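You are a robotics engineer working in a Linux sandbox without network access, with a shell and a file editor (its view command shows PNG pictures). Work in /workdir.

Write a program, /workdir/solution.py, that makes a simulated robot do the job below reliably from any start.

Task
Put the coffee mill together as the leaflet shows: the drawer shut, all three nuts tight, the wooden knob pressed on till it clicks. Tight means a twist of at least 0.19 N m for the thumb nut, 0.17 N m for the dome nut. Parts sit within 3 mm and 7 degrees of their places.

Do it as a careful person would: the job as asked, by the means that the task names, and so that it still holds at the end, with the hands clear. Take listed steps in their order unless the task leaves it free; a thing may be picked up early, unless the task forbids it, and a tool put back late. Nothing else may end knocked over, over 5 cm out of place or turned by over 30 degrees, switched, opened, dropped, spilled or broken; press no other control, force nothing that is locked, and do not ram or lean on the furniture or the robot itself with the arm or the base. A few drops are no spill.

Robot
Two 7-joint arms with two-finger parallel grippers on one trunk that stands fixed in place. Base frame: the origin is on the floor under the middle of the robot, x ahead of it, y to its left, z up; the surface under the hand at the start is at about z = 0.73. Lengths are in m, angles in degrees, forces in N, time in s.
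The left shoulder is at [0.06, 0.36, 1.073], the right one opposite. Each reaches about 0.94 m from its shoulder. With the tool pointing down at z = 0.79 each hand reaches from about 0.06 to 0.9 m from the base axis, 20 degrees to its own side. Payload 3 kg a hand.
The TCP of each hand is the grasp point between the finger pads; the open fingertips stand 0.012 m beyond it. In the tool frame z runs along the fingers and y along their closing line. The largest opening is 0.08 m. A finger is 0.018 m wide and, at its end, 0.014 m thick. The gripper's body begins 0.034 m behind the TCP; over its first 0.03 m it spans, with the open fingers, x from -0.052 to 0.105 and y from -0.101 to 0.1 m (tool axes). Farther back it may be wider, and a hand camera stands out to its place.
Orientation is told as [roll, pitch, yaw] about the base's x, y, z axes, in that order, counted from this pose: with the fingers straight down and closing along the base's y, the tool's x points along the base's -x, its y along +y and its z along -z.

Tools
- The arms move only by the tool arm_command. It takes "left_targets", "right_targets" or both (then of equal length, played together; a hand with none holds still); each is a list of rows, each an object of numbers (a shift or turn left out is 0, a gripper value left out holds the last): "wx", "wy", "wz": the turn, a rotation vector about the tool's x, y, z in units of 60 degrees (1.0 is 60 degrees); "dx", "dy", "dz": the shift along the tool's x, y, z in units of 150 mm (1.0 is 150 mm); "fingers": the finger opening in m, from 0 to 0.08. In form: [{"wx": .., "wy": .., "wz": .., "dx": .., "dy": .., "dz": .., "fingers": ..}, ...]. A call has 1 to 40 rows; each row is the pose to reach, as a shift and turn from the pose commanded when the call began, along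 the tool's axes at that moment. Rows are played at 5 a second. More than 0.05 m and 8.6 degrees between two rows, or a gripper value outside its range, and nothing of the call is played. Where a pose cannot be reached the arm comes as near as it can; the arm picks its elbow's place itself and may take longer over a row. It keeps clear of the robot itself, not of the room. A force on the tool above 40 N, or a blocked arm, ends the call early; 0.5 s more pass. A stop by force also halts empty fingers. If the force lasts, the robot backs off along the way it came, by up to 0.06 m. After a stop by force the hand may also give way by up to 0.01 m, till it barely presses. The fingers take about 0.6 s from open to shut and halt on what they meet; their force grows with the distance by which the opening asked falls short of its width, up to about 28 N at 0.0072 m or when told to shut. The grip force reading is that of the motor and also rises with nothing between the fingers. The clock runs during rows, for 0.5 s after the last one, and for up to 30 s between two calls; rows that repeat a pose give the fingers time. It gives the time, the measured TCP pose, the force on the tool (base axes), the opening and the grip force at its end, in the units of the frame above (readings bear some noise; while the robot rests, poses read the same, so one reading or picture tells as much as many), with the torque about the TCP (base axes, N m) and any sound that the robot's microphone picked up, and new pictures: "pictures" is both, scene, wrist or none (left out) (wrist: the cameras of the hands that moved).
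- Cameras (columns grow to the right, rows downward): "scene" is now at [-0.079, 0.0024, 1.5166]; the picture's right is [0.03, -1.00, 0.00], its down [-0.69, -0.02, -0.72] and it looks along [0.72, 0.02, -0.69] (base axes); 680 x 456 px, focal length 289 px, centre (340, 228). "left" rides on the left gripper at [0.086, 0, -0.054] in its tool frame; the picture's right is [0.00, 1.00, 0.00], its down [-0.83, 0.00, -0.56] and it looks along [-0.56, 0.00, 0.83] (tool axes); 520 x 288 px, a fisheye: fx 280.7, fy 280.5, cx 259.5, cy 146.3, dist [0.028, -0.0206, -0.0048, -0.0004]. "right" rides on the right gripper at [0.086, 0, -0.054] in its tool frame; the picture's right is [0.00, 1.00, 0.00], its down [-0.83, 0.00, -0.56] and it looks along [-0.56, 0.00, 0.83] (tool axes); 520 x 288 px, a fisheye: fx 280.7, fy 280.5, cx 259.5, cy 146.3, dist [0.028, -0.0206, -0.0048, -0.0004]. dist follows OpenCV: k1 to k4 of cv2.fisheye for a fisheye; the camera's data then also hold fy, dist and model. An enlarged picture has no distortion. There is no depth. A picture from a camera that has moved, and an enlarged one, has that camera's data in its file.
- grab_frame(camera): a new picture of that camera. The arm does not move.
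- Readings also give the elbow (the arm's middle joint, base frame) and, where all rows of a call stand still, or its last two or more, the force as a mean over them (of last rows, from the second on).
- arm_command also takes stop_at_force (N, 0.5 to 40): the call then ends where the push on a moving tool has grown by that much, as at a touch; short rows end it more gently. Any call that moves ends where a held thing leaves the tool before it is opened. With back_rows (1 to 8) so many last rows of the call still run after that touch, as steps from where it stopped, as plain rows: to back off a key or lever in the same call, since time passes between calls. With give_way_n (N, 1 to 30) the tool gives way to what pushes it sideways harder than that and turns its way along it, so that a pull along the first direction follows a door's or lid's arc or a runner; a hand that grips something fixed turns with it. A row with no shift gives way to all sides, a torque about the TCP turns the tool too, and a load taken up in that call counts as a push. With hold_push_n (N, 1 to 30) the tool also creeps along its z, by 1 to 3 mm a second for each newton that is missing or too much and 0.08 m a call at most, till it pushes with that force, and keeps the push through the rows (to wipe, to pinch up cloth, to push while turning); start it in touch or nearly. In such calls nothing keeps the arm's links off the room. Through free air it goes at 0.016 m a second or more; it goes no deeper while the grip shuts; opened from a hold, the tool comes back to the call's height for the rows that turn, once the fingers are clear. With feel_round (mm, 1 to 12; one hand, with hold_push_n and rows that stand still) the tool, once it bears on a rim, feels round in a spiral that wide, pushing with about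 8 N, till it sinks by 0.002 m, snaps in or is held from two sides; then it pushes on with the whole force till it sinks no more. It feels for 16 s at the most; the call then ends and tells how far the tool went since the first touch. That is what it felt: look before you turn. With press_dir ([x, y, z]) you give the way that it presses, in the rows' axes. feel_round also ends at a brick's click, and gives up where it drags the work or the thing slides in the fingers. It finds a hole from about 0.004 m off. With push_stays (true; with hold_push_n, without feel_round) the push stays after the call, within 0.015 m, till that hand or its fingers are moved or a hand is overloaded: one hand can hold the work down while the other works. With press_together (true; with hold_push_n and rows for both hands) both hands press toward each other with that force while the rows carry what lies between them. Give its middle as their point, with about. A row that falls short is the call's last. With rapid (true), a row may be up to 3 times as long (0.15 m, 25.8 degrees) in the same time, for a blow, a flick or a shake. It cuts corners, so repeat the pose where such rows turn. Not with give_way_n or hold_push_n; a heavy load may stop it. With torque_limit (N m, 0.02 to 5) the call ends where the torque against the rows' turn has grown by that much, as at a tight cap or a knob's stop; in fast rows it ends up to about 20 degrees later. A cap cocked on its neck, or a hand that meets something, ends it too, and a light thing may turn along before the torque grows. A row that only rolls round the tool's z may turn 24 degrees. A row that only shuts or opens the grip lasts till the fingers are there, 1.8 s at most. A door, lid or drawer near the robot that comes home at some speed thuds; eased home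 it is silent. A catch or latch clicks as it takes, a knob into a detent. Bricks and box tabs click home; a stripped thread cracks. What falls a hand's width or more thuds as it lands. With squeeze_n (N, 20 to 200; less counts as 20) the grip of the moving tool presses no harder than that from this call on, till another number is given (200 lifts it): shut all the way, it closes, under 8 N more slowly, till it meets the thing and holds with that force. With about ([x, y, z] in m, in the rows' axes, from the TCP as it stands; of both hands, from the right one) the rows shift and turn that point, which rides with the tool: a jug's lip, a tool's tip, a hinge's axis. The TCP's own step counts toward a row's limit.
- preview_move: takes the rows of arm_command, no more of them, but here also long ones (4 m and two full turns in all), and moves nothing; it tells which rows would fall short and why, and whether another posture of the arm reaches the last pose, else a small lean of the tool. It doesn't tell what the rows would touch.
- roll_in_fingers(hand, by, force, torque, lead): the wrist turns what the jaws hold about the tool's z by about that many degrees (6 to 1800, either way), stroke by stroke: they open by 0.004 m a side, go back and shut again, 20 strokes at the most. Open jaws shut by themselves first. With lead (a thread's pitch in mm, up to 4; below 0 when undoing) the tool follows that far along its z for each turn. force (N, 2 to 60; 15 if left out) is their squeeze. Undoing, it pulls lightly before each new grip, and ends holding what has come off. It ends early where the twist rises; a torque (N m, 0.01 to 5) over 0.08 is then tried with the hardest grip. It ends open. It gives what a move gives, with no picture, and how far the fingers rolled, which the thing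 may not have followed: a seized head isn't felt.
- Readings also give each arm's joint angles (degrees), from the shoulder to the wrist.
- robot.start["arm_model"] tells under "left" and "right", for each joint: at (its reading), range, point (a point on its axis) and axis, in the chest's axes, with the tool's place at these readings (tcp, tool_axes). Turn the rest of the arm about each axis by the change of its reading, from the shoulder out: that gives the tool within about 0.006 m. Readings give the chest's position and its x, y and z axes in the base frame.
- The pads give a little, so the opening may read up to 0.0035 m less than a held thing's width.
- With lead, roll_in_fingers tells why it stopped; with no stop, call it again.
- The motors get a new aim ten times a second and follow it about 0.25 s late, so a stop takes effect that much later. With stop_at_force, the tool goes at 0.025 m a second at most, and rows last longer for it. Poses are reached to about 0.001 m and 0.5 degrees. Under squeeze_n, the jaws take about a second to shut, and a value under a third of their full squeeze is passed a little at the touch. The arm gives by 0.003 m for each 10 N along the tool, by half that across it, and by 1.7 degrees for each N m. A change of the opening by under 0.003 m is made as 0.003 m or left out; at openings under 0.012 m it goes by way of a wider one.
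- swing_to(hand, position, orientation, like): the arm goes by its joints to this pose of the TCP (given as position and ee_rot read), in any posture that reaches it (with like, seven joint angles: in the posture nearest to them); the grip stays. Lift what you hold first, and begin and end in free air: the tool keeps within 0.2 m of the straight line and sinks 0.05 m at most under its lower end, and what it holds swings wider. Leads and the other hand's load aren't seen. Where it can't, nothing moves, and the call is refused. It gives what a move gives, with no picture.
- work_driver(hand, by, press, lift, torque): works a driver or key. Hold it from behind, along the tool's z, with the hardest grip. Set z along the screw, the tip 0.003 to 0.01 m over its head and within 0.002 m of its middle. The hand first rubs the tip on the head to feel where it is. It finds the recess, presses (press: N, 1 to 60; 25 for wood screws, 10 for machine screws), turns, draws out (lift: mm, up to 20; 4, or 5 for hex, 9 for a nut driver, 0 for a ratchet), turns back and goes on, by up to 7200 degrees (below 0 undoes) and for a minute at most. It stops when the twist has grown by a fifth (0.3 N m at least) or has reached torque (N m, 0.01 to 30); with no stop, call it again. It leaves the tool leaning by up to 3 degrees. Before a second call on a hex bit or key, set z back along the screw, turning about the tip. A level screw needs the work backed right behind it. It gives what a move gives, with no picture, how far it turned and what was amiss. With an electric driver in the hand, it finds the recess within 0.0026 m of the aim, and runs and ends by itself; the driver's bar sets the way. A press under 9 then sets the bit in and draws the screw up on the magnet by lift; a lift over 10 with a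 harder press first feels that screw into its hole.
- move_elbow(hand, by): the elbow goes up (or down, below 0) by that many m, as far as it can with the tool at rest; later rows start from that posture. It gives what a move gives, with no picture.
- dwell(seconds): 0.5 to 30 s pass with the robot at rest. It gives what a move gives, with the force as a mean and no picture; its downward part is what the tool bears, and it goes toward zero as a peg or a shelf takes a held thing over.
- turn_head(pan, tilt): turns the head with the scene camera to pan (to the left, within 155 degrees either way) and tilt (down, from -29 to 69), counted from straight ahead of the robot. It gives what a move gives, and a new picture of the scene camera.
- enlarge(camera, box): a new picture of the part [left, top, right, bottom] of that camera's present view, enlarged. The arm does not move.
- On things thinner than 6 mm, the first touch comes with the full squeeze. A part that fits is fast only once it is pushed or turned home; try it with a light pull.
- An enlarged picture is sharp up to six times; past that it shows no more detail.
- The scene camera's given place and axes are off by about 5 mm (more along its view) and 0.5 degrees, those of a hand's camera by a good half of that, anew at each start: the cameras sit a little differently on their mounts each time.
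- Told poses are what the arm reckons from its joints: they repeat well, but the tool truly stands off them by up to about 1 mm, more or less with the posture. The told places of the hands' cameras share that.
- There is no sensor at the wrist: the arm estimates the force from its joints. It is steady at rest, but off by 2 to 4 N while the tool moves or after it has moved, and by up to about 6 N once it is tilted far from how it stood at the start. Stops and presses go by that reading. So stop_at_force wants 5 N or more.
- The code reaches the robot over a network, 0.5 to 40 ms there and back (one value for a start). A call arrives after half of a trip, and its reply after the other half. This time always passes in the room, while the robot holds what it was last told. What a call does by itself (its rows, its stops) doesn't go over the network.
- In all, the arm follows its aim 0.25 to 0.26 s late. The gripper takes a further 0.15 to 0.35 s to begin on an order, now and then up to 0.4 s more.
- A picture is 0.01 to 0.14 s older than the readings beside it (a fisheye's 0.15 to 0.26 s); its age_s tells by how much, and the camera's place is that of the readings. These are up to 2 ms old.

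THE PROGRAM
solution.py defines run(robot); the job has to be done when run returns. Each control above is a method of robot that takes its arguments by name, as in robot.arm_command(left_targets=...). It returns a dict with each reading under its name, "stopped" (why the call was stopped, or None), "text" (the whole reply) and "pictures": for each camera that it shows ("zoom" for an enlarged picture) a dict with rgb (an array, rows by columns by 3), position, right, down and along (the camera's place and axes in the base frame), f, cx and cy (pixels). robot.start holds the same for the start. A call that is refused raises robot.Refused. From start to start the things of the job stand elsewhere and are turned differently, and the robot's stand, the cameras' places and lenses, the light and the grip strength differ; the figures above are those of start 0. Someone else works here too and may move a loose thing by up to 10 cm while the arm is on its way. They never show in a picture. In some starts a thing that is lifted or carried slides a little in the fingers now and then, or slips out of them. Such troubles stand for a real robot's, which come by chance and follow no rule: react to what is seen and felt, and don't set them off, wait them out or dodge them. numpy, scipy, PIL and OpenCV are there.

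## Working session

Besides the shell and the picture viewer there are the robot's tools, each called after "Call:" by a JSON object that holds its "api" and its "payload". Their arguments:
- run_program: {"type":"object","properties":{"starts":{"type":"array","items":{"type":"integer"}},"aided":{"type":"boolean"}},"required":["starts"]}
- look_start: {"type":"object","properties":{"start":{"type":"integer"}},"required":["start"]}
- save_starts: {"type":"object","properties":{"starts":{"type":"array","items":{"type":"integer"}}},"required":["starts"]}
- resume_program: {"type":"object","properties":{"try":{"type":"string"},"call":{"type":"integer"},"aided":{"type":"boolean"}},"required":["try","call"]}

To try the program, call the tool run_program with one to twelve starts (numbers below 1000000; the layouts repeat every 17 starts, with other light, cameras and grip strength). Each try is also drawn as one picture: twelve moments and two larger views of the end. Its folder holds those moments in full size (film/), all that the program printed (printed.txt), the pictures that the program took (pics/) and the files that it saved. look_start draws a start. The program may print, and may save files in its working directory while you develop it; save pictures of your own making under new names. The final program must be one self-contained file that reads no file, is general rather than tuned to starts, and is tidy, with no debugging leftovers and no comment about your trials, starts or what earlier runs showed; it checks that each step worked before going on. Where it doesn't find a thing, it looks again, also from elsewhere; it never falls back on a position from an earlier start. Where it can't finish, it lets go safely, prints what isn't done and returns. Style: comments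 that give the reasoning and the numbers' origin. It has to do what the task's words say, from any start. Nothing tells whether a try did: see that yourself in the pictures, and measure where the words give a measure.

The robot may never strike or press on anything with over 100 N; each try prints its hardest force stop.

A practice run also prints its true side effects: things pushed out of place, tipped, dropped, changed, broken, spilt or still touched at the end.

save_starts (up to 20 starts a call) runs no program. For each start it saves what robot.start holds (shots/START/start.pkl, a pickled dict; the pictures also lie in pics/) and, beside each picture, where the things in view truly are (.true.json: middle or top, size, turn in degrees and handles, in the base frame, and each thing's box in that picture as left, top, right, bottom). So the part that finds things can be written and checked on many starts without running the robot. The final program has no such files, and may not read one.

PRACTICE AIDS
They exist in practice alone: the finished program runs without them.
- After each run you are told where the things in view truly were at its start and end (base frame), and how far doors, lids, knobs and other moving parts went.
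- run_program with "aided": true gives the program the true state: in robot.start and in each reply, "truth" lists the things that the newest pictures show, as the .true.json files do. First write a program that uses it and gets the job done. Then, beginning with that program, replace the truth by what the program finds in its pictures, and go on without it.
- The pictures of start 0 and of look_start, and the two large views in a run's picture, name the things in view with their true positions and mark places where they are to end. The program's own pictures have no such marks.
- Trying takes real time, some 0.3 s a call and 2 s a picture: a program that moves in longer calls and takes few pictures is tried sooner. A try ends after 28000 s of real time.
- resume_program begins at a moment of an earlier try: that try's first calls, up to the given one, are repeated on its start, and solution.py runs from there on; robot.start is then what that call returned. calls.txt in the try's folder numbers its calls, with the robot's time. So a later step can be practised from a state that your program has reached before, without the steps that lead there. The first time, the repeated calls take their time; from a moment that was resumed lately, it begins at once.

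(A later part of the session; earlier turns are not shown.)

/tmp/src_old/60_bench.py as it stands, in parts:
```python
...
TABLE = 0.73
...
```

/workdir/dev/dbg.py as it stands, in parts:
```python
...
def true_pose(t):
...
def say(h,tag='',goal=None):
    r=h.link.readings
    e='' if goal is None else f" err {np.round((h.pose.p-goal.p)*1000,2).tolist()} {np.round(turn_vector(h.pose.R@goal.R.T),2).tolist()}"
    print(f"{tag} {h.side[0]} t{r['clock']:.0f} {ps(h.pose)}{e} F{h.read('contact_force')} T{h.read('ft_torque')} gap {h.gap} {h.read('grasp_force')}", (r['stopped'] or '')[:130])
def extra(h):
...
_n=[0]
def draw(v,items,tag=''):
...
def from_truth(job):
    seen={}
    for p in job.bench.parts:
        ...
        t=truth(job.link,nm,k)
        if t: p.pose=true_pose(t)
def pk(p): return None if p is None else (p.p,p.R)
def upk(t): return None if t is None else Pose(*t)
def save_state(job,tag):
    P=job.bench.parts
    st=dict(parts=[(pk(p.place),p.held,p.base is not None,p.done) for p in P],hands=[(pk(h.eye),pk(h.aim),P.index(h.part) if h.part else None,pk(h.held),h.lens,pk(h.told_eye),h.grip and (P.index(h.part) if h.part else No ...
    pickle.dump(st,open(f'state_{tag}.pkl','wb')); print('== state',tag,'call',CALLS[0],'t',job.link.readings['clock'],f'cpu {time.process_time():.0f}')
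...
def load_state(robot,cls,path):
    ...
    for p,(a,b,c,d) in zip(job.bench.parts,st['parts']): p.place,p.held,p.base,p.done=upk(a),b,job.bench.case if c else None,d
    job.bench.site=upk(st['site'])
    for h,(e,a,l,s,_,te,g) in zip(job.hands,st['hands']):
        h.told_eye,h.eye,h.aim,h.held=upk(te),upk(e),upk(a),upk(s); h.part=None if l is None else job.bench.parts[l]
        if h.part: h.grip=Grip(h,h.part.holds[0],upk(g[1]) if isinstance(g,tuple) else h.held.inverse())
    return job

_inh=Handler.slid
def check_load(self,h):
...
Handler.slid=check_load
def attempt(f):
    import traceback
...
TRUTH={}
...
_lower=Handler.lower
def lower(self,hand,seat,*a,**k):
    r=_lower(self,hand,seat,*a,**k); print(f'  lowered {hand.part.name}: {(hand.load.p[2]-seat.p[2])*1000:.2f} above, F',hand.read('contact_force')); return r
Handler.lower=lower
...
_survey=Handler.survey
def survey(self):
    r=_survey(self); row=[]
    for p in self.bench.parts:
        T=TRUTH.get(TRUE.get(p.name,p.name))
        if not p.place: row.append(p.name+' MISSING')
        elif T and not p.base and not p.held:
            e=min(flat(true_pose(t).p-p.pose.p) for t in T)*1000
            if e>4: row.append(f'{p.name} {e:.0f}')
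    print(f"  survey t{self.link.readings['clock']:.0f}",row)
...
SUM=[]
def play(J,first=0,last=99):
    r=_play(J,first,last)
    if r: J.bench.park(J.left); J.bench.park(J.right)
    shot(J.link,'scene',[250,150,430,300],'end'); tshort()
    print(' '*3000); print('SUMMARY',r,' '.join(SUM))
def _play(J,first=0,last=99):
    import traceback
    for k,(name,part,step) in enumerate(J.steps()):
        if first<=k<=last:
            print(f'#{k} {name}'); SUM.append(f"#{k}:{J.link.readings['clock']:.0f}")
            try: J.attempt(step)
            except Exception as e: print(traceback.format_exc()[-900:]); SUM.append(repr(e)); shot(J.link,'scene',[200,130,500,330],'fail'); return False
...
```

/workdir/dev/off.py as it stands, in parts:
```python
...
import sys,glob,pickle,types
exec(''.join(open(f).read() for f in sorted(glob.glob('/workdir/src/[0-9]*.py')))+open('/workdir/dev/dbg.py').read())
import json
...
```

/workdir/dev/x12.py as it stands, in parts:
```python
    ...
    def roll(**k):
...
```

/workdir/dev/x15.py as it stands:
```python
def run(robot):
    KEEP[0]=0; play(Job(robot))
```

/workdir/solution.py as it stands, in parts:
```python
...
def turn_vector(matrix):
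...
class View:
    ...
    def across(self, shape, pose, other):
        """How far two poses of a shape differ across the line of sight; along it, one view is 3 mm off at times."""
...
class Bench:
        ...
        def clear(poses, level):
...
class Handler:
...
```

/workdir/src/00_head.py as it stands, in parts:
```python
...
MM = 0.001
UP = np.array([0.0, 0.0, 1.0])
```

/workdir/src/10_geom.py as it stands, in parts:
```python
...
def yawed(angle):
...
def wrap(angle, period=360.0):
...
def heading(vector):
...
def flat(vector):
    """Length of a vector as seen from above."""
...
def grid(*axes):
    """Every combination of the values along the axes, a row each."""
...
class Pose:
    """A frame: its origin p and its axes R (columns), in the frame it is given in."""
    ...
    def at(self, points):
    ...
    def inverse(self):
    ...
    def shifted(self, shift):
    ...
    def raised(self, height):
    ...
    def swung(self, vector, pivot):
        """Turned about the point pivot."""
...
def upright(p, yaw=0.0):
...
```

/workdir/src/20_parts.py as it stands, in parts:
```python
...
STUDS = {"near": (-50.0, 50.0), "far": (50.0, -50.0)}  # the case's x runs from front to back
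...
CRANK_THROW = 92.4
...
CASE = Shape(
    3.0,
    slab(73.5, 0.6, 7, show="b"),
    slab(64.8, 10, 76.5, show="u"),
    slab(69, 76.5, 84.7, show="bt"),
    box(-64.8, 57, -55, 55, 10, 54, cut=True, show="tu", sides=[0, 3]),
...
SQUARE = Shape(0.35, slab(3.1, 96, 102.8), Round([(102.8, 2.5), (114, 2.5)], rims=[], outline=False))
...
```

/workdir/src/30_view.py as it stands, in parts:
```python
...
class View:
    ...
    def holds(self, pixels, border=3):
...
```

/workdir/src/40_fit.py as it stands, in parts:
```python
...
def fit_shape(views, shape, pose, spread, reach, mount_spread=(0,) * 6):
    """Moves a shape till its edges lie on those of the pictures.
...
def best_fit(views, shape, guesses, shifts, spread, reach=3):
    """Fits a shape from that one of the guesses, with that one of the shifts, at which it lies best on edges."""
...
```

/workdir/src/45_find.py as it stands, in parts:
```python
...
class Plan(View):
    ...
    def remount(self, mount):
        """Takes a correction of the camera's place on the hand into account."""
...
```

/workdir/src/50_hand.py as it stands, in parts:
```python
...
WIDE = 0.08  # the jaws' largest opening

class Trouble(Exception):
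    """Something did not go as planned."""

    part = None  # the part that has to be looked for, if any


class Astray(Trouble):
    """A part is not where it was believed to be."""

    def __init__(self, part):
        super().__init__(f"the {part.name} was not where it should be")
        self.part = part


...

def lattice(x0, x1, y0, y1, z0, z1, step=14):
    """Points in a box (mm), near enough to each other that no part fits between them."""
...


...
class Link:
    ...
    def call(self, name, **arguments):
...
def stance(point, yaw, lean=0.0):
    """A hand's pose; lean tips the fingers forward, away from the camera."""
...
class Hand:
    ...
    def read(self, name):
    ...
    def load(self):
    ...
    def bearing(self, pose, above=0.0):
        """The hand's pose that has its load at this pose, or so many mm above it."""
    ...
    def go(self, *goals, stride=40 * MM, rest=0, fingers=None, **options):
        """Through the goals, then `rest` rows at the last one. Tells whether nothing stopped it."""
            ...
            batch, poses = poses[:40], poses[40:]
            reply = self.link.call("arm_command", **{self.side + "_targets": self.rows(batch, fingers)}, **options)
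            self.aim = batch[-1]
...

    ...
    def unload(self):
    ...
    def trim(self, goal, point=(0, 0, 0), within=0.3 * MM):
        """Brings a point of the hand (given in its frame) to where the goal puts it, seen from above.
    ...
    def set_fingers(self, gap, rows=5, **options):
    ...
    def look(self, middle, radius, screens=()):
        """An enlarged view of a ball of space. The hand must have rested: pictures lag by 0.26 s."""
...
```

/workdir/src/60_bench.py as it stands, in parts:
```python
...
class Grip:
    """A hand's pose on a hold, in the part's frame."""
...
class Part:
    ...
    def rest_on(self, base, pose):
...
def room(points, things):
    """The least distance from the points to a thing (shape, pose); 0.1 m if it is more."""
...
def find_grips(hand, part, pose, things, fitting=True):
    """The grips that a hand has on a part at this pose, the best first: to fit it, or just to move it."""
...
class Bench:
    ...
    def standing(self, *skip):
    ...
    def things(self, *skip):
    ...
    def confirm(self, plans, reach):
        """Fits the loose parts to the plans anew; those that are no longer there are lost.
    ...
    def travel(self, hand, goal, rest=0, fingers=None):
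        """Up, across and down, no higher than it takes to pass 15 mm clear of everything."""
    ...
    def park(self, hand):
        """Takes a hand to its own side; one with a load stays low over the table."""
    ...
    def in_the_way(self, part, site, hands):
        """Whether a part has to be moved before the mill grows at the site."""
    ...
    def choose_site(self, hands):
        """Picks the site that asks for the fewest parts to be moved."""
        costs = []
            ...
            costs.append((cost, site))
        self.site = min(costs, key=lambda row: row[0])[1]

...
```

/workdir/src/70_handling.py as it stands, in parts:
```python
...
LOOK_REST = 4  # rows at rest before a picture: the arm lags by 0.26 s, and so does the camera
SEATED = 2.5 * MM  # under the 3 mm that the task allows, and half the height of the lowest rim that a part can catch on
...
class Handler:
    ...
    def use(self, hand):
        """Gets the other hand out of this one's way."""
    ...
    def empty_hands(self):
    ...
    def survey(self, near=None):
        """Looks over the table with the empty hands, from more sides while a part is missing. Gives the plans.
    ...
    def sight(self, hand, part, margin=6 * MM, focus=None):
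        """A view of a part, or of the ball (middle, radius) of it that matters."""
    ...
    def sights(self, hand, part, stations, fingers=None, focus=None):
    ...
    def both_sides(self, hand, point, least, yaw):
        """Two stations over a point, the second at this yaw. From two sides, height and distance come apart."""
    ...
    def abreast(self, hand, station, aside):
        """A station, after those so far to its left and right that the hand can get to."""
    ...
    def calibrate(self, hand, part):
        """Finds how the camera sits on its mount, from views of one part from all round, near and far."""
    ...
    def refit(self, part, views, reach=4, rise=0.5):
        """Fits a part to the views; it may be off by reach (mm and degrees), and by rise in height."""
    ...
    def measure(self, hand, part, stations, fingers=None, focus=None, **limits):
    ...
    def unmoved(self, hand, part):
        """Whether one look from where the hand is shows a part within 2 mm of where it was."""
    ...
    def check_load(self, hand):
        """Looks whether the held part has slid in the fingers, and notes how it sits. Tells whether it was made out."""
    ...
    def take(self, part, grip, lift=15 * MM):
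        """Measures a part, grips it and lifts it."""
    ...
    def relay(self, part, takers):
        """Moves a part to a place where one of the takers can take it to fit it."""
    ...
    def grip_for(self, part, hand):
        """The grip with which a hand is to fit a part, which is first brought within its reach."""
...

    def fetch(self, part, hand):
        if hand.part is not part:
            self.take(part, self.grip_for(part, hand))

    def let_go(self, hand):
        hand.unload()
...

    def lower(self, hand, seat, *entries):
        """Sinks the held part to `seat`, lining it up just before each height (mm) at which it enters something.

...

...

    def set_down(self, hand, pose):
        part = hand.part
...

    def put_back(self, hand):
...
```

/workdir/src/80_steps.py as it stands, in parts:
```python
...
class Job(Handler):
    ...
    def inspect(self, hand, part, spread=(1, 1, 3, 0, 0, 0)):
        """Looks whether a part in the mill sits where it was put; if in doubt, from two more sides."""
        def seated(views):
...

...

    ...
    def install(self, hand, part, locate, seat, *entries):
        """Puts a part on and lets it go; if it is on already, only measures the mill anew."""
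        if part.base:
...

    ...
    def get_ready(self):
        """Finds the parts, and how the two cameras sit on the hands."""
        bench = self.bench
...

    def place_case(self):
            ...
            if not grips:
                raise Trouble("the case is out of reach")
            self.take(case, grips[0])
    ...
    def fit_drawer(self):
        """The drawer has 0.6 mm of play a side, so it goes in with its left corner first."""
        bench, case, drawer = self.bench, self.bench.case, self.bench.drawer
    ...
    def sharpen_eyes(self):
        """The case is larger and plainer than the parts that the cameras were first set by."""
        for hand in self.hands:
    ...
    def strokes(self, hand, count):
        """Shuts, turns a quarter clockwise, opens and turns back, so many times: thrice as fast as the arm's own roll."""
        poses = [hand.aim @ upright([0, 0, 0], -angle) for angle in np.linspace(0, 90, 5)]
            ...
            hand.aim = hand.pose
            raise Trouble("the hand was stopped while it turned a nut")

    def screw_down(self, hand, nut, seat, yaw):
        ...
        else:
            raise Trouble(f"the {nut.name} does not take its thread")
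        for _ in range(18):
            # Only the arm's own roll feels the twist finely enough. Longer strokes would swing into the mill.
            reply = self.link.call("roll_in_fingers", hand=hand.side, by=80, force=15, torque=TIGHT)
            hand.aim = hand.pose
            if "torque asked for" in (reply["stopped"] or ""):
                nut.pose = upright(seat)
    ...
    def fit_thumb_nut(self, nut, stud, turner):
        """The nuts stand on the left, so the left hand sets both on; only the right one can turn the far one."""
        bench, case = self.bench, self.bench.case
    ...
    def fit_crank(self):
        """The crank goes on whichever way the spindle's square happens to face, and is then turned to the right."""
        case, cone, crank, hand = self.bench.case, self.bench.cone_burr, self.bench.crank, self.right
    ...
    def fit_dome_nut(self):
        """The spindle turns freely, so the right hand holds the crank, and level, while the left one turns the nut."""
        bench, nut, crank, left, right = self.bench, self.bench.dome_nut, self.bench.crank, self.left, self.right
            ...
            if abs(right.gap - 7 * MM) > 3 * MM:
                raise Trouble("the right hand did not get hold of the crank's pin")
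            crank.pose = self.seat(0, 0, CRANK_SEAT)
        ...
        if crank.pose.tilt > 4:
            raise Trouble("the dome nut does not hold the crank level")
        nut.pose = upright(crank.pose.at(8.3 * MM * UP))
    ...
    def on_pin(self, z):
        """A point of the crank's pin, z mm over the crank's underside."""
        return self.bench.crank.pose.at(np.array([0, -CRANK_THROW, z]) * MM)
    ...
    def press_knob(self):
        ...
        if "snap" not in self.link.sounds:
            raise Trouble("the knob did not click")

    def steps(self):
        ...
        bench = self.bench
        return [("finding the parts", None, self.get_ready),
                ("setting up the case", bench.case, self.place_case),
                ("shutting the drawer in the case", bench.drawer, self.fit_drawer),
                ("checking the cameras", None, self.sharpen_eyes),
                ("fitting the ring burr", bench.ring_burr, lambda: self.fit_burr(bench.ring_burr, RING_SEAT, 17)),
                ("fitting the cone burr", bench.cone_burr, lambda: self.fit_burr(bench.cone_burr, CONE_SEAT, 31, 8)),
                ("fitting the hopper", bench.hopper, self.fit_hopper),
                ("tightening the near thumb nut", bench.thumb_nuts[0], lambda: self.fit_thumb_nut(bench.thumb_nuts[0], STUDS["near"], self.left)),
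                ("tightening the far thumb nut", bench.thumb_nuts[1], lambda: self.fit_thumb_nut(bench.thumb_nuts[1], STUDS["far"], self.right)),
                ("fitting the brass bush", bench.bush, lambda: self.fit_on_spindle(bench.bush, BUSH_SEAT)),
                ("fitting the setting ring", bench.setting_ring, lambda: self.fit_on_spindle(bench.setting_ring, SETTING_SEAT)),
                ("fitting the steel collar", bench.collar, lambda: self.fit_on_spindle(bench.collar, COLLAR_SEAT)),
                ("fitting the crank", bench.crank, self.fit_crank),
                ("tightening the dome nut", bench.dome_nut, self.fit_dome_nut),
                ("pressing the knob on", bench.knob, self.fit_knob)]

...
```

```bash
cd /workdir; python3 - <<'E'
import re
p='src/70_handling.py'; s=open(p).read()
old=s[s.index("    def lower(self, hand, seat, *entries):"):s.index("    def set_down(self")]
new='''    def lower(self, hand, *way):
        """Sinks the held part along its way: the poses at which it enters something, and last its seat.

        Tells whether it got there.
        """
        *entries, seat = way
        for entry in entries:
            if not hand.go(hand.bearing(entry, 2), stride=5 * MM, stop_at_force=8):
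                break
            hand.trim(hand.bearing(entry, 2), hand.held.p)
        # The force reads up to 4 N off once the arm moves, so a first stop may be a false one.
        for force in 6, 9:
            hand.go(hand.bearing(seat, -1.5), stride=3 * MM, stop_at_force=force)
            if hand.load.p[2] - seat.p[2] < SEATED - (force == 6) * MM:
                return True
        return False

    def peck(self, hand, seat):
        """Tries a part that has caught on a rim a little to each side, lifted each time so that it drags nothing."""
        for aside, angle in grid([0.9, 1.8], np.arange(0, 360, 60)):
            tried = seat.shifted(yawed(angle + 30 * aside) @ [aside * MM, 0, 0])
            rim = tried.raised(hand.load.p[2] - seat.p[2] + 1 * MM)
            hand.go(hand.aim.raised(3 * MM))
            if self.lower(hand, rim, tried):
                return True
        return False

'''
s=s.replace(old,new)
s=s.replace('''    def fetch(self, part, hand):
        if hand.part is not part:
            self.take(part, self.grip_for(part, hand))

''','')
open(p,'w').write(s)
p='src/50_hand.py'; s=open(p).read()
old=s[s.index("class Trouble"):s.index("def lattice")]
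new='''class Trouble(Exception):
    """Something did not go as planned."""


class Astray(Trouble):
    """A part is not where it was believed to be."""

    def __init__(self, part):
        super().__init__(f"the {part.name} was not where it should be")
        self.part = part


'''
s=s.replace(old,new)
open(p,'w').write(s)
E
git status 2>/dev/null | head -1; mv src/80_steps.py /tmp/80_steps_old.py
cat > src/80_mill.py <<'E'


# ------------------------------------------------------------ work on the mill
# Heights are in mm over the case's foot, as measured on the parts and on the finished mill.

CASE_TOP, RING_SEAT, RING_TOP, CONE_SEAT, HOPPER_SEAT, NUT_SEAT, STUD_TIP = 85, 69, 93, 63, 85, 90, 101
BRIDGE_TOP, BUSH_SEAT, SETTING_SEAT, COLLAR_SEAT, CRANK_SEAT, DOME_SEAT = 132, 127, 140, 148, 158.5, 166.5
SHOULDER, SQUARE_TOP, SPINDLE_TIP = 159, 166.3, 177  # of the spindle
DRAWER_SEAT = (-65, 0, 10)
NUT_OPENING = 31 * MM  # the nuts are 24 mm across
PITCH = 1 * MM
TIGHT = 0.23  # N m: a fifth more than the task asks


class Fitter(Handler):
    def seat(self, x, y, z, yaw=0):
        return self.bench.case.pose @ upright(np.array([x, y, z]) * MM, yaw)

    def on_spindle(self, z):
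        return self.bench.cone_burr.pose.at(UP * (z - CONE_SEAT) * MM)

    def before_drawer(self, x, z):
        """A hand's pose in front of the case, leaning so that only the fingertips come near it."""
        return self.seat(x, 0, z) @ stance([0, 0, 0], 0, 25)

    def find_case(self, hand):
        case = self.bench.case
        self.measure(hand, case, self.both_sides(hand, case.pose.p, TABLE + 0.15, -30 * hand.outward))

    def sights_in_mill(self, hand, part, stations, focus):
        """Measures the case from these stations. Gives the views of it, and close ones of a part in it."""
        wide, close = [], []
        for station in stations:
            wide += self.sights(hand, self.bench.case, [station])
            close.append(self.sight(hand, part, focus=focus))
        self.refit(self.bench.case, wide)
        return wide, close

    def find_spindle(self, hand, yaw=30):
        """Measures the case, the hopper and the spindle's upper end, which all have play. Gives the close views."""
        cone, tip = self.bench.cone_burr, self.on_spindle(SPINDLE_TIP)
        stations = self.both_sides(hand, tip, tip[2] + 30 * MM, yaw)
        wide, close = self.sights_in_mill(hand, cone, stations, (tip - 15 * MM * UP, 25 * MM))
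        if not self.bench.bush.base:
            self.refit(self.bench.hopper, wide, reach=1)
        cone.pose = upright(self.seat(0, 0, CONE_SEAT).p, cone.pose.yaw)
        self.refit(cone, close, reach=2)
        return close

    def find_in_mill(self, hand, part, reach=6):
        """Where a part is that may have stopped up to `reach` mm short of its goal; None if it is not there."""
        bench, shape = self.bench, part.shape
        out = -bench.case.pose.R[:, 0] if part is bench.drawer else UP
        middle = (bench.case.pose @ part.goal).at(shape.middle) + out * reach / 2 * MM
        if part is bench.drawer:
            stations = self.abreast(hand, self.before_drawer(-150, 130), 60 * MM)
        else:
            least = middle[2] + shape.high[2] - shape.middle[2] + (30 + reach / 2) * MM
            stations = self.both_sides(hand, middle, least, -30 * hand.outward)
        _, views = self.sights_in_mill(hand, part, stations, (middle, shape.radius + reach / 2 * MM))
        guesses, tilt = [bench.case.pose @ part.goal], 0
        if part is bench.crank:  # it turns freely; till the dome nut is tight, it hangs over the collar's edge by 11 degrees
            guesses, tilt = [guesses[0] @ upright([0, 0, 0], yaw) @ Pose().swung([droop, 0, 0], np.array([0, -9 * MM, 0]))
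                             for yaw, droop in grid(np.arange(-45, 46, 2.5), [0, 4, 8, 11.5])], 2
        fit = best_fit(views, shape, guesses, np.outer(np.arange(-7, reach + 1) * MM, out), (2, 2, 2, tilt, tilt, 2))
        return fit.pose if fit.sure else None

    def inspect(self, hand, part):
        """Looks whether a part in the mill sits where it was put; if in doubt, from two more sides."""
        fit = fit_shape([self.sight(hand, part)], part.shape, part.pose, (1, 1, 3, 0, 0, 1), 2.5)
        if not fit.sure or np.linalg.norm(fit.pose.p - part.pose.p) > SEATED:
            pose = self.find_in_mill(hand, part)
            if not pose or np.linalg.norm(pose.p - part.pose.p) > SEATED:
                raise Astray(part)

    def facing(self, hand, yaw, *points):
        """The poses of the held round part at these points, with the hand at this yaw."""
        return [upright(point, yaw + hand.held.yaw) for point in points]

    def put(self, hand, part, locate, way):
        """Fetches a part and lowers it along `way()`, which rests on what `locate(hand)` measures.

        The mill is measured while the hand is still empty and sees more of it.
        """
        case, grip = self.bench.case, self.grip_for(part, hand)
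        self.use(hand)
        locate(hand)
        self.take(part, grip)
        part.goal = case.pose.inverse() @ way()[-1]
        self.bench.travel(hand, hand.bearing(way()[0], 17), rest=LOOK_REST)
        if not self.unmoved(hand, case):
            self.find_case(hand)
            self.bench.travel(hand, hand.bearing(way()[0], 17), rest=LOOK_REST)
        if not (self.check_load(hand) and (self.lower(hand, *way()) or self.peck(hand, way()[-1]))):
            raise Trouble(f"the {part.name} did not go in as it was held")

    def install(self, hand, part, locate, way):
        """Puts a part on and lets it go; if it is on already, only measures the mill anew."""
        if part.base:
            self.use(hand)
            locate(hand)
        else:
            self.put(hand, part, locate, way)
            self.let_go(hand)
            part.base, part.place = self.bench.case, part.goal

    def swing_crank(self, hand, yaw):
        """Turns the held crank from this yaw till it points to the case's right, as in the leaflet."""
        home = self.seat(0, 0, CRANK_SEAT)
        swing = wrap(home.yaw - yaw)
        hand.go(*[hand.aim.swung(UP * angle, home.p) for angle in np.linspace(0, swing, 2 + int(abs(swing) / 3))])
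        self.bench.crank.goal = self.bench.case.pose.inverse() @ home

    def strokes(self, hand, count):
        """Shuts, turns a quarter clockwise, opens and turns back, so many times: thrice as fast as the arm's own roll."""
        poses = [hand.aim @ upright([0, 0, 0], -angle) for angle in np.linspace(0, 90, 5)]
        rows = hand.rows(poses[:1], 0.0) + hand.rows(poses[1:]) + hand.rows(poses[-1:], NUT_OPENING) + hand.rows(poses[-2::-1])
        if self.link.call("arm_command", **{hand.side + "_targets": rows * count})["stopped"]:
            hand.aim = hand.pose
            raise Trouble("the hand was stopped while it turned a nut")

    def run_down(self, hand, nut, seat):
        """Runs a nut down its thread till it is close over its seat. Gives the height that is left.

        seat: the hand's pose on the seated nut, at the yaw at which strokes begin.
        """
        hold = nut.holds[0]
        foot = upright(seat.p - hold.point)
        height = nut.pose.p[2] - foot.p[2]
        self.bench.travel(hand, seat.raised(height + 20 * MM), fingers=NUT_OPENING)
        for _ in range(14):
            hand.go(seat.raised(height), stride=5 * MM, rest=LOOK_REST, fingers=NUT_OPENING)
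            fit = best_fit([self.sight(hand, nut)], nut.shape, [foot], np.outer(np.arange(-1, 10, 0.5) * MM, UP),
                           (0.2, 0.2, 2, 0, 0, 0), 1)
            if fit.sure:
                height = max(0, fit.pose.p[2] - foot.p[2])
            nut.pose = foot.raised(height)
            hand.set_fingers(0.0, 1)
            if abs(hand.gap - hold.width) > 4 * MM:
                raise Astray(nut)
            # The camera tells the nut's height to 1 mm. Plain strokes on a seated nut would turn the whole mill.
            count = min(4, int(4 * (height - 1.7 * MM) / PITCH))
            if count < 1:
                return height
            hand.go(hand.aim.raised(-1 * MM))  # a push of 3 N makes the thread take
            self.strokes(hand, count)
            height -= count * PITCH / 4
        raise Trouble(f"the {nut.name} does not take its thread")

    def wrench(self, hand, gauge):
        """Turns a nut on with the hardest grip till the gauge has risen by 1. Tells whether it did.

        Past its seat a nut takes 0.02 N m a degree, so the steps begin small. They grow, as slick pads creep in slow ones.
        """
        hand.set_fingers(0.0, 6)
        start, zero = hand.aim, gauge()
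        for angle in np.cumsum([4, 6, 9, 13, 18]):
            hand.go(start @ upright([0, 0, 0], -angle), rest=LOOK_REST)
            if gauge() - zero > 1:
                return True
        return False

    def screw_down(self, hand, nut, foot, yaw, gauge):
        """Screws a nut down onto the point `foot` and tightens it, with strokes that begin at this yaw.

        The arm's own roll feels the seat, but its reading drifts by 0.15 N m and slick pads slip unfelt. So the twist
        is proved on the work, by `gauge()`: a reading that rises by 1 under a twist that is surely enough.
        """
        seat = stance(foot + nut.holds[0].point, yaw)
        height, felt, proved = self.run_down(hand, nut, seat), 0, False

        def turn_back():
            point = seat.p + max(0, height) * UP
            hand.go(stance(point, hand.aim.yaw), fingers=NUT_OPENING, rest=3)
            hand.go(stance(point, yaw), rest=LOOK_REST)

        turn_back()
        while not proved and felt < 3 and height > -2 * MM:
            zero = gauge()
            reply = self.link.call("roll_in_fingers", hand=hand.side, by=80, force=15, torque=TIGHT)
            felt = felt + 1 if "torque asked for" in (reply["stopped"] or "") else 0
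            hand.aim, height = hand.pose, height - PITCH * 80 / 360
            turn_back()
            proved = gauge() - zero > 1
            if not proved and (felt or height < -1 * MM):
                proved = self.wrench(hand, gauge)
                turn_back()
        nut.pose = upright([*nut.pose.p[:2], foot[2]])
        hand.go(hand.aim.raised(30 * MM), stride=10 * MM, rest=LOOK_REST)
        if not proved and felt < 3:
            print(f"The {nut.name} was turned till the fingers slipped, but its twist could not be measured.")

    def search(self, part):
        """Looks for a part: in the mill if it was lost there, else on the table."""
        case, hand = self.bench.case, self.empty_hands()[0]
        if part.done and part.base:  # what has been fitted goes where the case goes
            part = case
        part.lost = True
        if part.goal and flat(part.pose.p - (case.pose @ part.goal).p) < 60 * MM:
            part.pose = case.pose @ part.goal
            self.use(hand)
            pose = self.find_in_mill(hand, part, 60)
            if pose:  # one that has stuck higher up is taken again from there
                part.rest_on(case if pose.p[2] - part.pose.p[2] < 3 * MM else None, pose)
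                part.lost = False
                return
        if part.pose:
            part.rest_on(None, upright([*part.pose.p[:2], TABLE], part.pose.yaw))
        self.survey(part.pose and part.pose.p)
E
cat > src/85_steps.py <<'E'


# --------------------------------------------------------- the leaflet's steps

ARM_TOP, PIN_TOP = 8.3, 26.3  # mm over the crank's underside


class Job(Fitter):
    def get_ready(self):
        """Finds the parts, and how the two cameras sit on the hands."""
        bench = self.bench
        plans = self.survey()
        for hand, part in (self.left, bench.drawer), (self.right, bench.ring_burr):
            if part.lost:
                raise Astray(part)
            if hand.eye is hand.told_eye:
                self.use(hand)
                mount = self.calibrate(hand, part)
                for plan in plans[hand]:
                    plan.remount(mount)
        bench.confirm(sum(plans.values(), []), 6)
        if any(part.lost for part in bench.parts):
            self.survey()

    def place_case(self):
        bench, case, drawer = self.bench, self.bench.case, self.bench.drawer
        if not drawer.held:
            for part in case, drawer:
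                if part.lost:
                    raise Astray(part)
            bench.site = bench.site or bench.choose_site(self.hands)
            for part in bench.standing(case, drawer):
                if bench.in_the_way(part, bench.site, self.hands):
                    self.relay(part, self.hands)
            # There is seldom room to put the drawer aside, so the left hand keeps it meanwhile.
            self.take(drawer, self.grip_for(drawer, self.left))
        if case.lost:
            raise Astray(case)
        grips = find_grips(self.right, case, case.pose, bench.things(case), fitting=False)
        if not grips:
            raise Trouble("the case is out of reach")
        self.take(case, grips[0])
        self.set_down(self.right, bench.site)

    def insert_drawer(self):
        """The drawer has 0.6 mm of play a side, so it goes in with its left corner first."""
        case, drawer, hand = self.bench.case, self.bench.drawer, self.left

        def corner(x, y, yaw=0, z=12.5):  # the hand's pose that puts that corner here, 2.5 mm off the floor
            return hand.bearing(self.seat(x, y, z, yaw) @ Pose([-114.1 * MM, -54.35 * MM, 0]))

        if not drawer.held:
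            self.take(drawer, self.grip_for(drawer, hand))
        drawer.goal = Pose(np.array(DRAWER_SEAT) * MM)
        self.use(hand)
        self.measure(hand, case, [corner(54, 54, z=142), corner(4, 54, z=122)])
        self.bench.travel(hand, corner(-90, 52, -4), rest=LOOK_REST)
        self.check_load(hand)
        hand.go(corner(-69, 52, -4), stride=8 * MM, rest=1)
        for way in (-60.8, 52, -4), (-60.3, 56.2, -4), (-58, 56, -0.5), (-46, 54.35):
            hand.go(corner(*way), stride=3 * MM, stop_at_force=8)
        # The case slides at 3 N, less than the arm can feel, so the camera tells whether the drawer caught.
        hand.go(rest=LOOK_REST)
        view, spread = hand.look(self.seat(-65, 0, 50).p, 0.09), (2, 2, 0.5, 0, 0, 2)
        stayed = fit_shape([view], CASE, case.pose, spread, 3)
        pushed = best_fit([view], CASE, [self.seat(0, 0, 0, yaw) for yaw in range(-8, 9, 2)],
                          grid(np.arange(6, 21), np.arange(-4, 5), [0]) * MM @ case.pose.R.T, spread)
        if pushed.sure and pushed.support[0] > stayed.support[0] + 0.1 and flat(pushed.pose.p - case.pose.p) > 5 * MM:
            hand.go(corner(-90, 54.35), stride=8 * MM)
            case.pose = pushed.pose
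            raise Trouble("the drawer caught on the case")
        hand.go(corner(4, 54.35), stride=5 * MM, stop_at_force=8)
        hand.go(corner(4, 54.35, z=10))
        drawer.rest_on(case, hand.unload().pose)
        hand.set_fingers(hand.grip.hold.opening, 4)
        hand.go(hand.aim @ Pose(40 * MM * UP))

    def shut_drawer(self):
        """Pushes the drawer home by its knob, which stands 24.5 mm before its origin."""
        case, drawer, hand = self.bench.case, self.bench.drawer, self.left
        if not drawer.base:
            self.insert_drawer()
        self.use(hand)
        for _ in range(3):
            pose = self.find_in_mill(hand, drawer, 60)
            if not pose:
                raise Astray(drawer)
            drawer.pose = pose
            x = drawer.place.p[0] / MM
            if x > DRAWER_SEAT[0] - 1.5:
                return
            self.bench.travel(hand, self.before_drawer(x - 50, 78), fingers=0.0)
            hand.go(self.before_drawer(x - 50, 38), rest=2)
            hand.go(self.before_drawer(-102, 38), stride=5 * MM, stop_at_force=8)
            hand.go(self.before_drawer(-130, 38), self.before_drawer(-130, 130), fingers=WIDE)
            drawer.place = drawer.goal
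        raise Trouble("the drawer does not shut")

    def sharpen_eyes(self):
        """The case is larger and plainer than the parts that the cameras were first set by."""
        for hand in self.hands:
            self.use(hand)
            self.calibrate(hand, self.bench.case)

    def fit_burr(self, part, *heights):
        hand = self.right
        self.install(hand, part, self.find_case, lambda: self.facing(hand, 30, *(self.seat(0, 0, z).p for z in heights)))
        self.inspect(hand, part)

    def fit_hopper(self):
        hand, hopper = self.left, self.bench.hopper

        def locate(hand):
            over = self.seat(0, 0, HOPPER_SEAT + 160, 45) @ stance([0, 0, 0], 0, hopper.leans[0])
            self.measure(hand, self.bench.case, [over @ Pose([0, aside, 0]) for aside in (0.09, -0.09, 0)])

        def way():  # the ears fit either way round
            yaw = min((45, 225), key=lambda yaw: abs(wrap(hand.bearing(self.seat(0, 0, 0, yaw)).yaw)))
            return [self.seat(0, 0, z, yaw) for z in (SPINDLE_TIP, STUD_TIP, HOPPER_SEAT)]

        self.install(hand, hopper, locate, way)
        hand.go(hand.aim.raised(30 * MM), rest=LOOK_REST)
        self.inspect(hand, hopper)

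    def fit_thumb_nut(self, nut, stud, turner):
        """The nuts stand on the left, so the left hand sets both on; only the right one can turn the far one."""
        case = self.bench.case
        # The strokes swing the hand 45 degrees either way from facing the spindle, clear of the hopper.
        yaw = case.pose.yaw + heading(-np.array(stud)) + 45

        def locate(hand):
            tip = self.seat(*stud, STUD_TIP).p
            self.measure(hand, case, self.both_sides(hand, tip, TABLE + 0.15, yaw), reach=3, focus=(tip, 0.04))

        def way():  # it drops 5 mm over the stud, and the thread takes it the last 6
            return self.facing(self.left, yaw, *(self.seat(*stud, z).p for z in (STUD_TIP, NUT_SEAT + 6)))

        def gauge():  # at 0.35 N m the whole mill follows the nut; the camera tells its turn to 0.5 degrees
            guesses = [case.pose.swung(-angle * UP, self.seat(*stud, 0).p) for angle in range(0, 81, 2)]
            fit = best_fit([self.sight(turner, case)], CASE, guesses, np.zeros((1, 3)), (1, 1, 0, 0, 0, 2))
            if not fit.sure:
                raise Astray(case)
            case.pose = fit.pose
            return -case.pose.yaw / 1.5

        if not nut.base:
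            self.install(self.left, nut, locate, way)
        self.use(turner)
        locate(turner)
        self.screw_down(turner, nut, self.seat(*stud, NUT_SEAT).p, yaw, gauge)
        self.inspect(turner, nut)

    def fit_on_spindle(self, part, z):
        hand, hopper = self.right, self.bench.hopper

        def way():
            points = [self.on_spindle(height) for height in (SPINDLE_TIP, SHOULDER, z)]
            if z < BRIDGE_TOP:  # the bush draws the spindle along into the hopper's bore
                points[2:] = [hopper.pose.at(UP * (height - HOPPER_SEAT) * MM) for height in (BRIDGE_TOP, z)]
            return self.facing(hand, 30, *points)

        self.install(hand, part, self.find_spindle, way)
        self.inspect(hand, part)

    def find_crank(self, hand):
        crank = self.bench.crank
        pose = self.find_in_mill(hand, crank)
        if not pose or np.linalg.norm(pose.p - self.seat(0, 0, CRANK_SEAT + 1).p) > 4 * MM:
            raise Astray(crank)
        crank.pose = pose

    def fit_crank(self):
        """The crank goes on whichever way the spindle's square happens to face, and is then turned to the right."""
        case, cone, crank, hand = self.bench.case, self.bench.cone_burr, self.bench.crank, self.right

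        def locate(hand):
            views, spread = self.find_spindle(hand, case.pose.yaw + 90), (0.3, 0.3, 0.5, 0, 0, 20)
            fits = [fit_shape(views, SQUARE, upright(cone.pose.p, yaw), spread, 0.8) for yaw in range(0, 90, 10)]
            cone.pose = fit_shape(views, SQUARE, max(fits, key=lambda fit: sum(fit.support)).pose, spread, 0.8).pose

        def way():
            yaw = case.pose.yaw + wrap(cone.pose.yaw - case.pose.yaw, 90)
            return [upright(self.on_spindle(z), yaw) for z in (SPINDLE_TIP, SQUARE_TOP, CRANK_SEAT)]

        if not crank.base:
            self.put(hand, crank, locate, way)
            self.swing_crank(hand, hand.load.yaw)
            self.let_go(hand)
            crank.rest_on(case, crank.pose)
        self.use(hand)
        self.find_crank(hand)

    def fit_dome_nut(self):
        """The spindle turns freely, so the right hand holds the crank, and level, while the left one turns the nut."""
        bench, nut, crank, left, right = self.bench, self.bench.dome_nut, self.bench.crank, self.left, self.right

        def gauge():  # the twist reaches the resting right hand as a push across the crank
            return -np.dot(right.read("contact_force"), crank.pose.R[:, 0]) * CRANK_THROW * MM / TIGHT

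        if not nut.base:  # it drops over the spindle's tip, and the thread takes it the last 5 mm
            self.install(right, nut, self.find_spindle,
                         lambda: self.facing(right, 30, self.on_spindle(SPINDLE_TIP), self.on_spindle(DOME_SEAT + 5)))
        self.use(right)
        self.find_crank(right)
        # Leaning far out, the right hand leaves the left one room.
        grip = stance(np.array([0, -CRANK_THROW, 23]) * MM, 90, 60)
        bench.travel(right, crank.pose @ grip @ Pose(40 * MM * UP), fingers=30 * MM)
        try:
            if right.go(crank.pose @ grip, stride=5 * MM, stop_at_force=10):
                right.set_fingers(0.0, 6)
            if abs(right.gap - 7 * MM) > 3 * MM:
                raise Trouble("the right hand did not get hold of the crank's pin")
            self.swing_crank(right, crank.pose.yaw)
            crank.place = crank.goal
            right.go(crank.pose @ grip, stride=3 * MM)
            yaw = crank.pose.yaw - 45
            nut.pose = upright([*crank.pose.p[:2], nut.pose.p[2]])
            self.measure(left, nut, [stance(nut.pose.p + 0.05 * UP, yaw - back) for back in (90, 0)], WIDE, reach=2, rise=3)
            self.screw_down(left, nut, np.array([*nut.pose.p[:2], self.seat(0, 0, DOME_SEAT).p[2]]), yaw, gauge)
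        finally:
            right.set_fingers(30 * MM, 3)
            right.go(right.aim @ Pose(50 * MM * UP), stride=10 * MM)
        bench.travel(left, stance(nut.pose.p + [-0.03, 0.2, 0.09], -90))
        self.use(right)
        self.find_crank(right)
        if crank.pose.tilt > 4:
            raise Trouble("the dome nut does not hold the crank level")
        nut.pose = upright(crank.pose.at(ARM_TOP * MM * UP))
        self.inspect(right, nut)

    def on_pin(self, z):
        """A point of the crank's pin, z mm over the crank's underside."""
        return self.bench.crank.pose.at(np.array([0, -CRANK_THROW, z]) * MM)

    def fit_knob(self):
        bench, knob, hand = self.bench, self.bench.knob, self.right
        yaw = bench.crank.pose.yaw + 90
        if not knob.base:  # it slides on freely till close over the crank's arm
            self.link.sounds = ""
            self.put(hand, knob, self.find_crank, lambda: self.facing(hand, yaw, self.on_pin(PIN_TOP), self.on_pin(ARM_TOP + 4)))
            knob.rest_on(bench.case, hand.load)
        elif "snap" not in self.link.sounds:
            self.use(hand)
            self.find_crank(hand)
            knob.pose = upright(self.on_pin(ARM_TOP + 1), yaw)
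            self.take(knob, Grip(hand, knob.holds[0], Pose(knob.holds[0].point)), lift=0)
        if hand.part:
            self.press_knob()
        self.use(hand)
        self.inspect(hand, knob)

    def press_knob(self):
        left, right = self.left, self.right
        # The pin stands 19 mm out over the case's foot, so the left hand keeps the mill from tipping.
        rest = self.seat(0, 58, CASE_TOP + 15) @ stance([0, 0, 0], -90, 35)
        home = right.bearing(upright(self.on_pin(ARM_TOP), right.load.yaw))
        try:
            self.bench.travel(left, rest.raised(15 * MM), fingers=0.0)
            left.go(rest.raised(-2 * MM), stride=3 * MM, stop_at_force=8)
            for force in range(6, 31, 4):  # a push fit takes 5 to 25 N
                if "snap" not in self.link.sounds:
                    right.go(rest=8, hold_push_n=force)
            right.go(home, stride=2 * MM, rest=1)  # the crank turns a little under the push
        finally:
            if right.part:
                self.let_go(right)
            left.go(left.aim.raised(45 * MM), stride=10 * MM)
        if "snap" not in self.link.sounds:
            raise Trouble("the knob did not click")

    def steps(self):
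        """(what it does, the part that it finishes, how, with what)"""
        bench, (near, far) = self.bench, self.bench.thumb_nuts
        return [("finding the parts", None, self.get_ready),
                ("setting up the case", bench.case, self.place_case),
                ("shutting the drawer in the case", bench.drawer, self.shut_drawer),
                ("checking the cameras", None, self.sharpen_eyes),
                ("fitting the ring burr", bench.ring_burr, self.fit_burr, bench.ring_burr, CASE_TOP + 1, RING_SEAT),
                ("fitting the cone burr", bench.cone_burr, self.fit_burr, bench.cone_burr, RING_TOP + 1, RING_SEAT + 2, CONE_SEAT),
                ("fitting the hopper", bench.hopper, self.fit_hopper),
                ("tightening the near thumb nut", near, self.fit_thumb_nut, near, STUDS["near"], self.left),
                ("tightening the far thumb nut", far, self.fit_thumb_nut, far, STUDS["far"], self.right),
                ("fitting the brass bush", bench.bush, self.fit_on_spindle, bench.bush, BUSH_SEAT),
                ("fitting the setting ring", bench.setting_ring, self.fit_on_spindle, bench.setting_ring, SETTING_SEAT),
                ("fitting the steel collar", bench.collar, self.fit_on_spindle, bench.collar, COLLAR_SEAT),
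                ("fitting the crank", bench.crank, self.fit_crank),
                ("tightening the dome nut", bench.dome_nut, self.fit_dome_nut),
                ("pressing the knob on", bench.knob, self.fit_knob),
                ("checking that the drawer is still shut", None, self.shut_drawer)]

    def lift_hands(self):
        for hand in self.hands:
            if not hand.part:
                hand.set_fingers(max(hand.gap, NUT_OPENING), 3)
            hand.go(hand.aim.raised(30 * MM), stride=10 * MM)

    def recover(self, trouble):
        """Sets down what the hands hold, except the drawer, and looks for a part that has gone astray."""
        self.lift_hands()
        for hand in self.hands:
            if hand.part not in (None, self.bench.drawer):
                self.put_back(hand)
        if isinstance(trouble, Astray):
            self.search(trouble.part)

    def attempt(self, step, *arguments):
        """Does a step, up to eight times over."""
        trouble = None
        for _ in range(8):
            try:
                if trouble:
                    print(f"Trying again: {trouble}.")
                    self.recover(trouble)
                return step(*arguments)
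            except Trouble as error:
                trouble = error
        raise trouble

    def withdraw(self):
        """Sets down what the hands still hold, and takes them clear of the work."""
        for hand in self.hands:
            if hand.part:
                self.put_back(hand)
        for hand in self.hands:
            self.bench.park(hand)
E
cat > src/90_run.py <<'E'


def run(robot):
    job = Job(robot)
    steps = job.steps()
    try:
        while steps:
            _, part, *step = steps[0]
            job.attempt(*step)
            steps.pop(0)
            if part:
                part.done = True
        print("The coffee mill is put together.")
    except Trouble as trouble:
        print(f"Giving up: {trouble}. Not done: {'; '.join(step[0] for step in steps)}.")
    try:
        job.attempt(job.withdraw)
    except Trouble as trouble:
        print(f"The hands are not clear: {trouble}.")
E
python3 - <<'E'
p='/workdir/src/60_bench.py'; s=open(p).read()
s=s.replace('''        """Picks the site that asks for the fewest parts to be moved."""''','''        """The site that asks for the fewest parts to be moved."""''')
s=s.replace("        self.site = min(costs, key=lambda row: row[0])[1]","        return min(costs, key=lambda row: row[0])[1]")
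open(p,'w').write(s)
E
grep -n "choose_site" dev/*.py
```

```text
dev/x7.py:10:    B.choose_site(J.hands); print('site',ps(B.site))
```

```bash
cd /workdir; python3 - <<'E'
p='src/85_steps.py'; s=open(p).read()
old=s[s.index("        home = right.bearing(upright(self.on_pin(ARM_TOP), right.load.yaw))"):s.index("    def steps(self):")]
new='''        start = right.aim
        try:
            self.bench.travel(left, rest.raised(15 * MM), fingers=0.0)
            left.go(rest.raised(-2 * MM), stride=3 * MM, stop_at_force=8)
            for force in range(6, 31, 4):  # a push fit takes 5 to 25 N
                if "snap" not in self.link.sounds:
                    right.go(rest=8, hold_push_n=force)
            right.go(start.raised(right.aim.p[2] - start.p[2]), stride=2 * MM, rest=1)  # the crank turns under the push
        finally:
            if right.part:
                self.let_go(right)
            left.go(left.aim.raised(45 * MM), stride=10 * MM)
        self.bench.knob.pose = upright(self.on_pin(ARM_TOP))
        if "snap" not in self.link.sounds:
            raise Trouble("the knob did not click")

'''
s=s.replace(old,new); open(p,'w').write(s)

p='dev/dbg.py'; s=open(p).read()
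s=s.replace("if t: p.pose=true_pose(t)","if t: p.pose=true_pose(t); p.lost=False")
s=s.replace("st=dict(parts=[(pk(p.place),p.held,p.base is not None,p.done) for p in P],","st=dict(parts=[(pk(p.place),p.held,p.base is not None,p.done) for p in P],more=[(p.lost,pk(p.goal)) for p in P],")
s=s.replace("    job.bench.site=upk(st['site'])\n","""    job.bench.site=upk(st['site'])
    for k,p in enumerate(job.bench.parts):
        p.lost,p.goal=(st['more'][k][0],upk(st['more'][k][1])) if 'more' in st else (p.place is None,p.place if p.base else None)
""")
old=s[s.index("_inh=Handler.slid"):s.index("def attempt(f)")]
new='''_inh=Handler.check_load
def check_load(self,h):
    was=h.held; v0=VERB[0]; VERB[0]=0; LAST.clear(); r=None
    try:
        r=_inh(self,h); return r
    finally:
        VERB[0]=v0; f,v,sh=max(LAST,key=lambda r:r[0].support[0]+0.05*(r is LAST[0]))
        print(f'  load[{_n[0]+1}]',h.part.name,'seen d',np.round((f.pose.p-was.p)*1000,2).tolist(),np.round(turn_vector(f.pose.R@was.R.T),2).tolist(),np.round([r[0].support[0] for r in LAST],2).tolist(),f'across {v.across(sh,f.pose,was)*1000:.2f}','SLID' if h.held is not was else '','' if r else 'UNSURE','gap',h.gap)
        if h.held is not was: SUM.append(f'<slid {h.part.name}>')
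        draw(v,[(sh,f.pose)],'held')
Handler.check_load=check_load
'''
s=s.replace(old,new)
s=s.replace('''def lower(self,hand,seat,*a,**k):
    r=_lower(self,hand,seat,*a,**k); print(f'  lowered {hand.part.name}: {(hand.load.p[2]-seat.p[2])*1000:.2f} above, F',hand.read('contact_force')); return r''','''def lower(self,hand,*way):
    r=_lower(self,hand,*way); print(f'  lowered {hand.part.name}: {(hand.load.p[2]-way[-1].p[2])*1000:.2f} above, F',hand.read('contact_force'))
    if not r: SUM.append(f'<caught {hand.part.name}>')
    return r''')
s=s.replace("def survey(self):\n    r=_survey(self); row=[]","def survey(self,near=None):\n    r=_survey(self,near); row=[]")
s=s.replace("if not p.place: row.append(p.name+' MISSING')","if p.lost: row.append(p.name+' MISSING')")
s=s.replace("if e>4: row.append(f'{p.name} {e:.0f}')","if e>4 or p.pose.tilt>5: row.append(f'{p.name} {e:.0f} tilt {p.pose.tilt:.0f}')")
s=s.replace("for k,(name,part,step) in enumerate(J.steps()):","for k,(name,part,*step) in enumerate(J.steps()):").replace("try: J.attempt(step)","try: J.attempt(*step)")
s=s.replace("    if r: J.bench.park(J.left); J.bench.park(J.right)\n","    if r and last>15: J.withdraw()\n")
s+='''_sd=Fitter.screw_down
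def screw_down(self,hand,nut,foot,yaw,gauge):
    def g():
        v0=VERB[0]; VERB[0]=0
        try: r=gauge()
        finally: VERB[0]=v0
        T=min(TRUTH.get(nut.name,[]),key=lambda t:flat(np.array(t['centre'])-foot),default=None); C=TRUTH.get('mill case')
        print(f"  gauge {r:.2f} yaw {hand.pose.yaw:.0f} gap {hand.gap*1000:.1f} Tz {hand.read('ft_torque')[2]}",*([f"nut {T['yaw']:.0f} z {T['foot_top_z'][0]} case {C[0]['yaw']+90:.1f}"] if T and C else []),f"sup {LAST[-1][0].support[0]:.2f}" if nut is not self.bench.dome_nut else self.right.read('contact_force'))
        return r
    return _sd(self,hand,nut,foot,yaw,g)
Fitter.screw_down=screw_down
'''
open(p,'w').write(s)
E
cat > dev/mk.sh <<'E'
#!/bin/bash
# mk.sh EXPERIMENT : builds solution.py from the modules, the helpers and an experiment
cd /workdir; cat src/[0-8]*.py dev/dbg.py "$@" > solution.py; python3 -m py_compile solution.py
E
dev/mk.sh dev/x15.py; python3 -m pyflakes solution.py 2>/dev/null | head; python3 -c "import pyflakes" ; python3 -c "import solution"
```

```text
Traceback (most recent call last):
  File "<string>", line 1, in <module>
    import pyflakes
ModuleNotFoundError: No module named 'pyflakes'
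```

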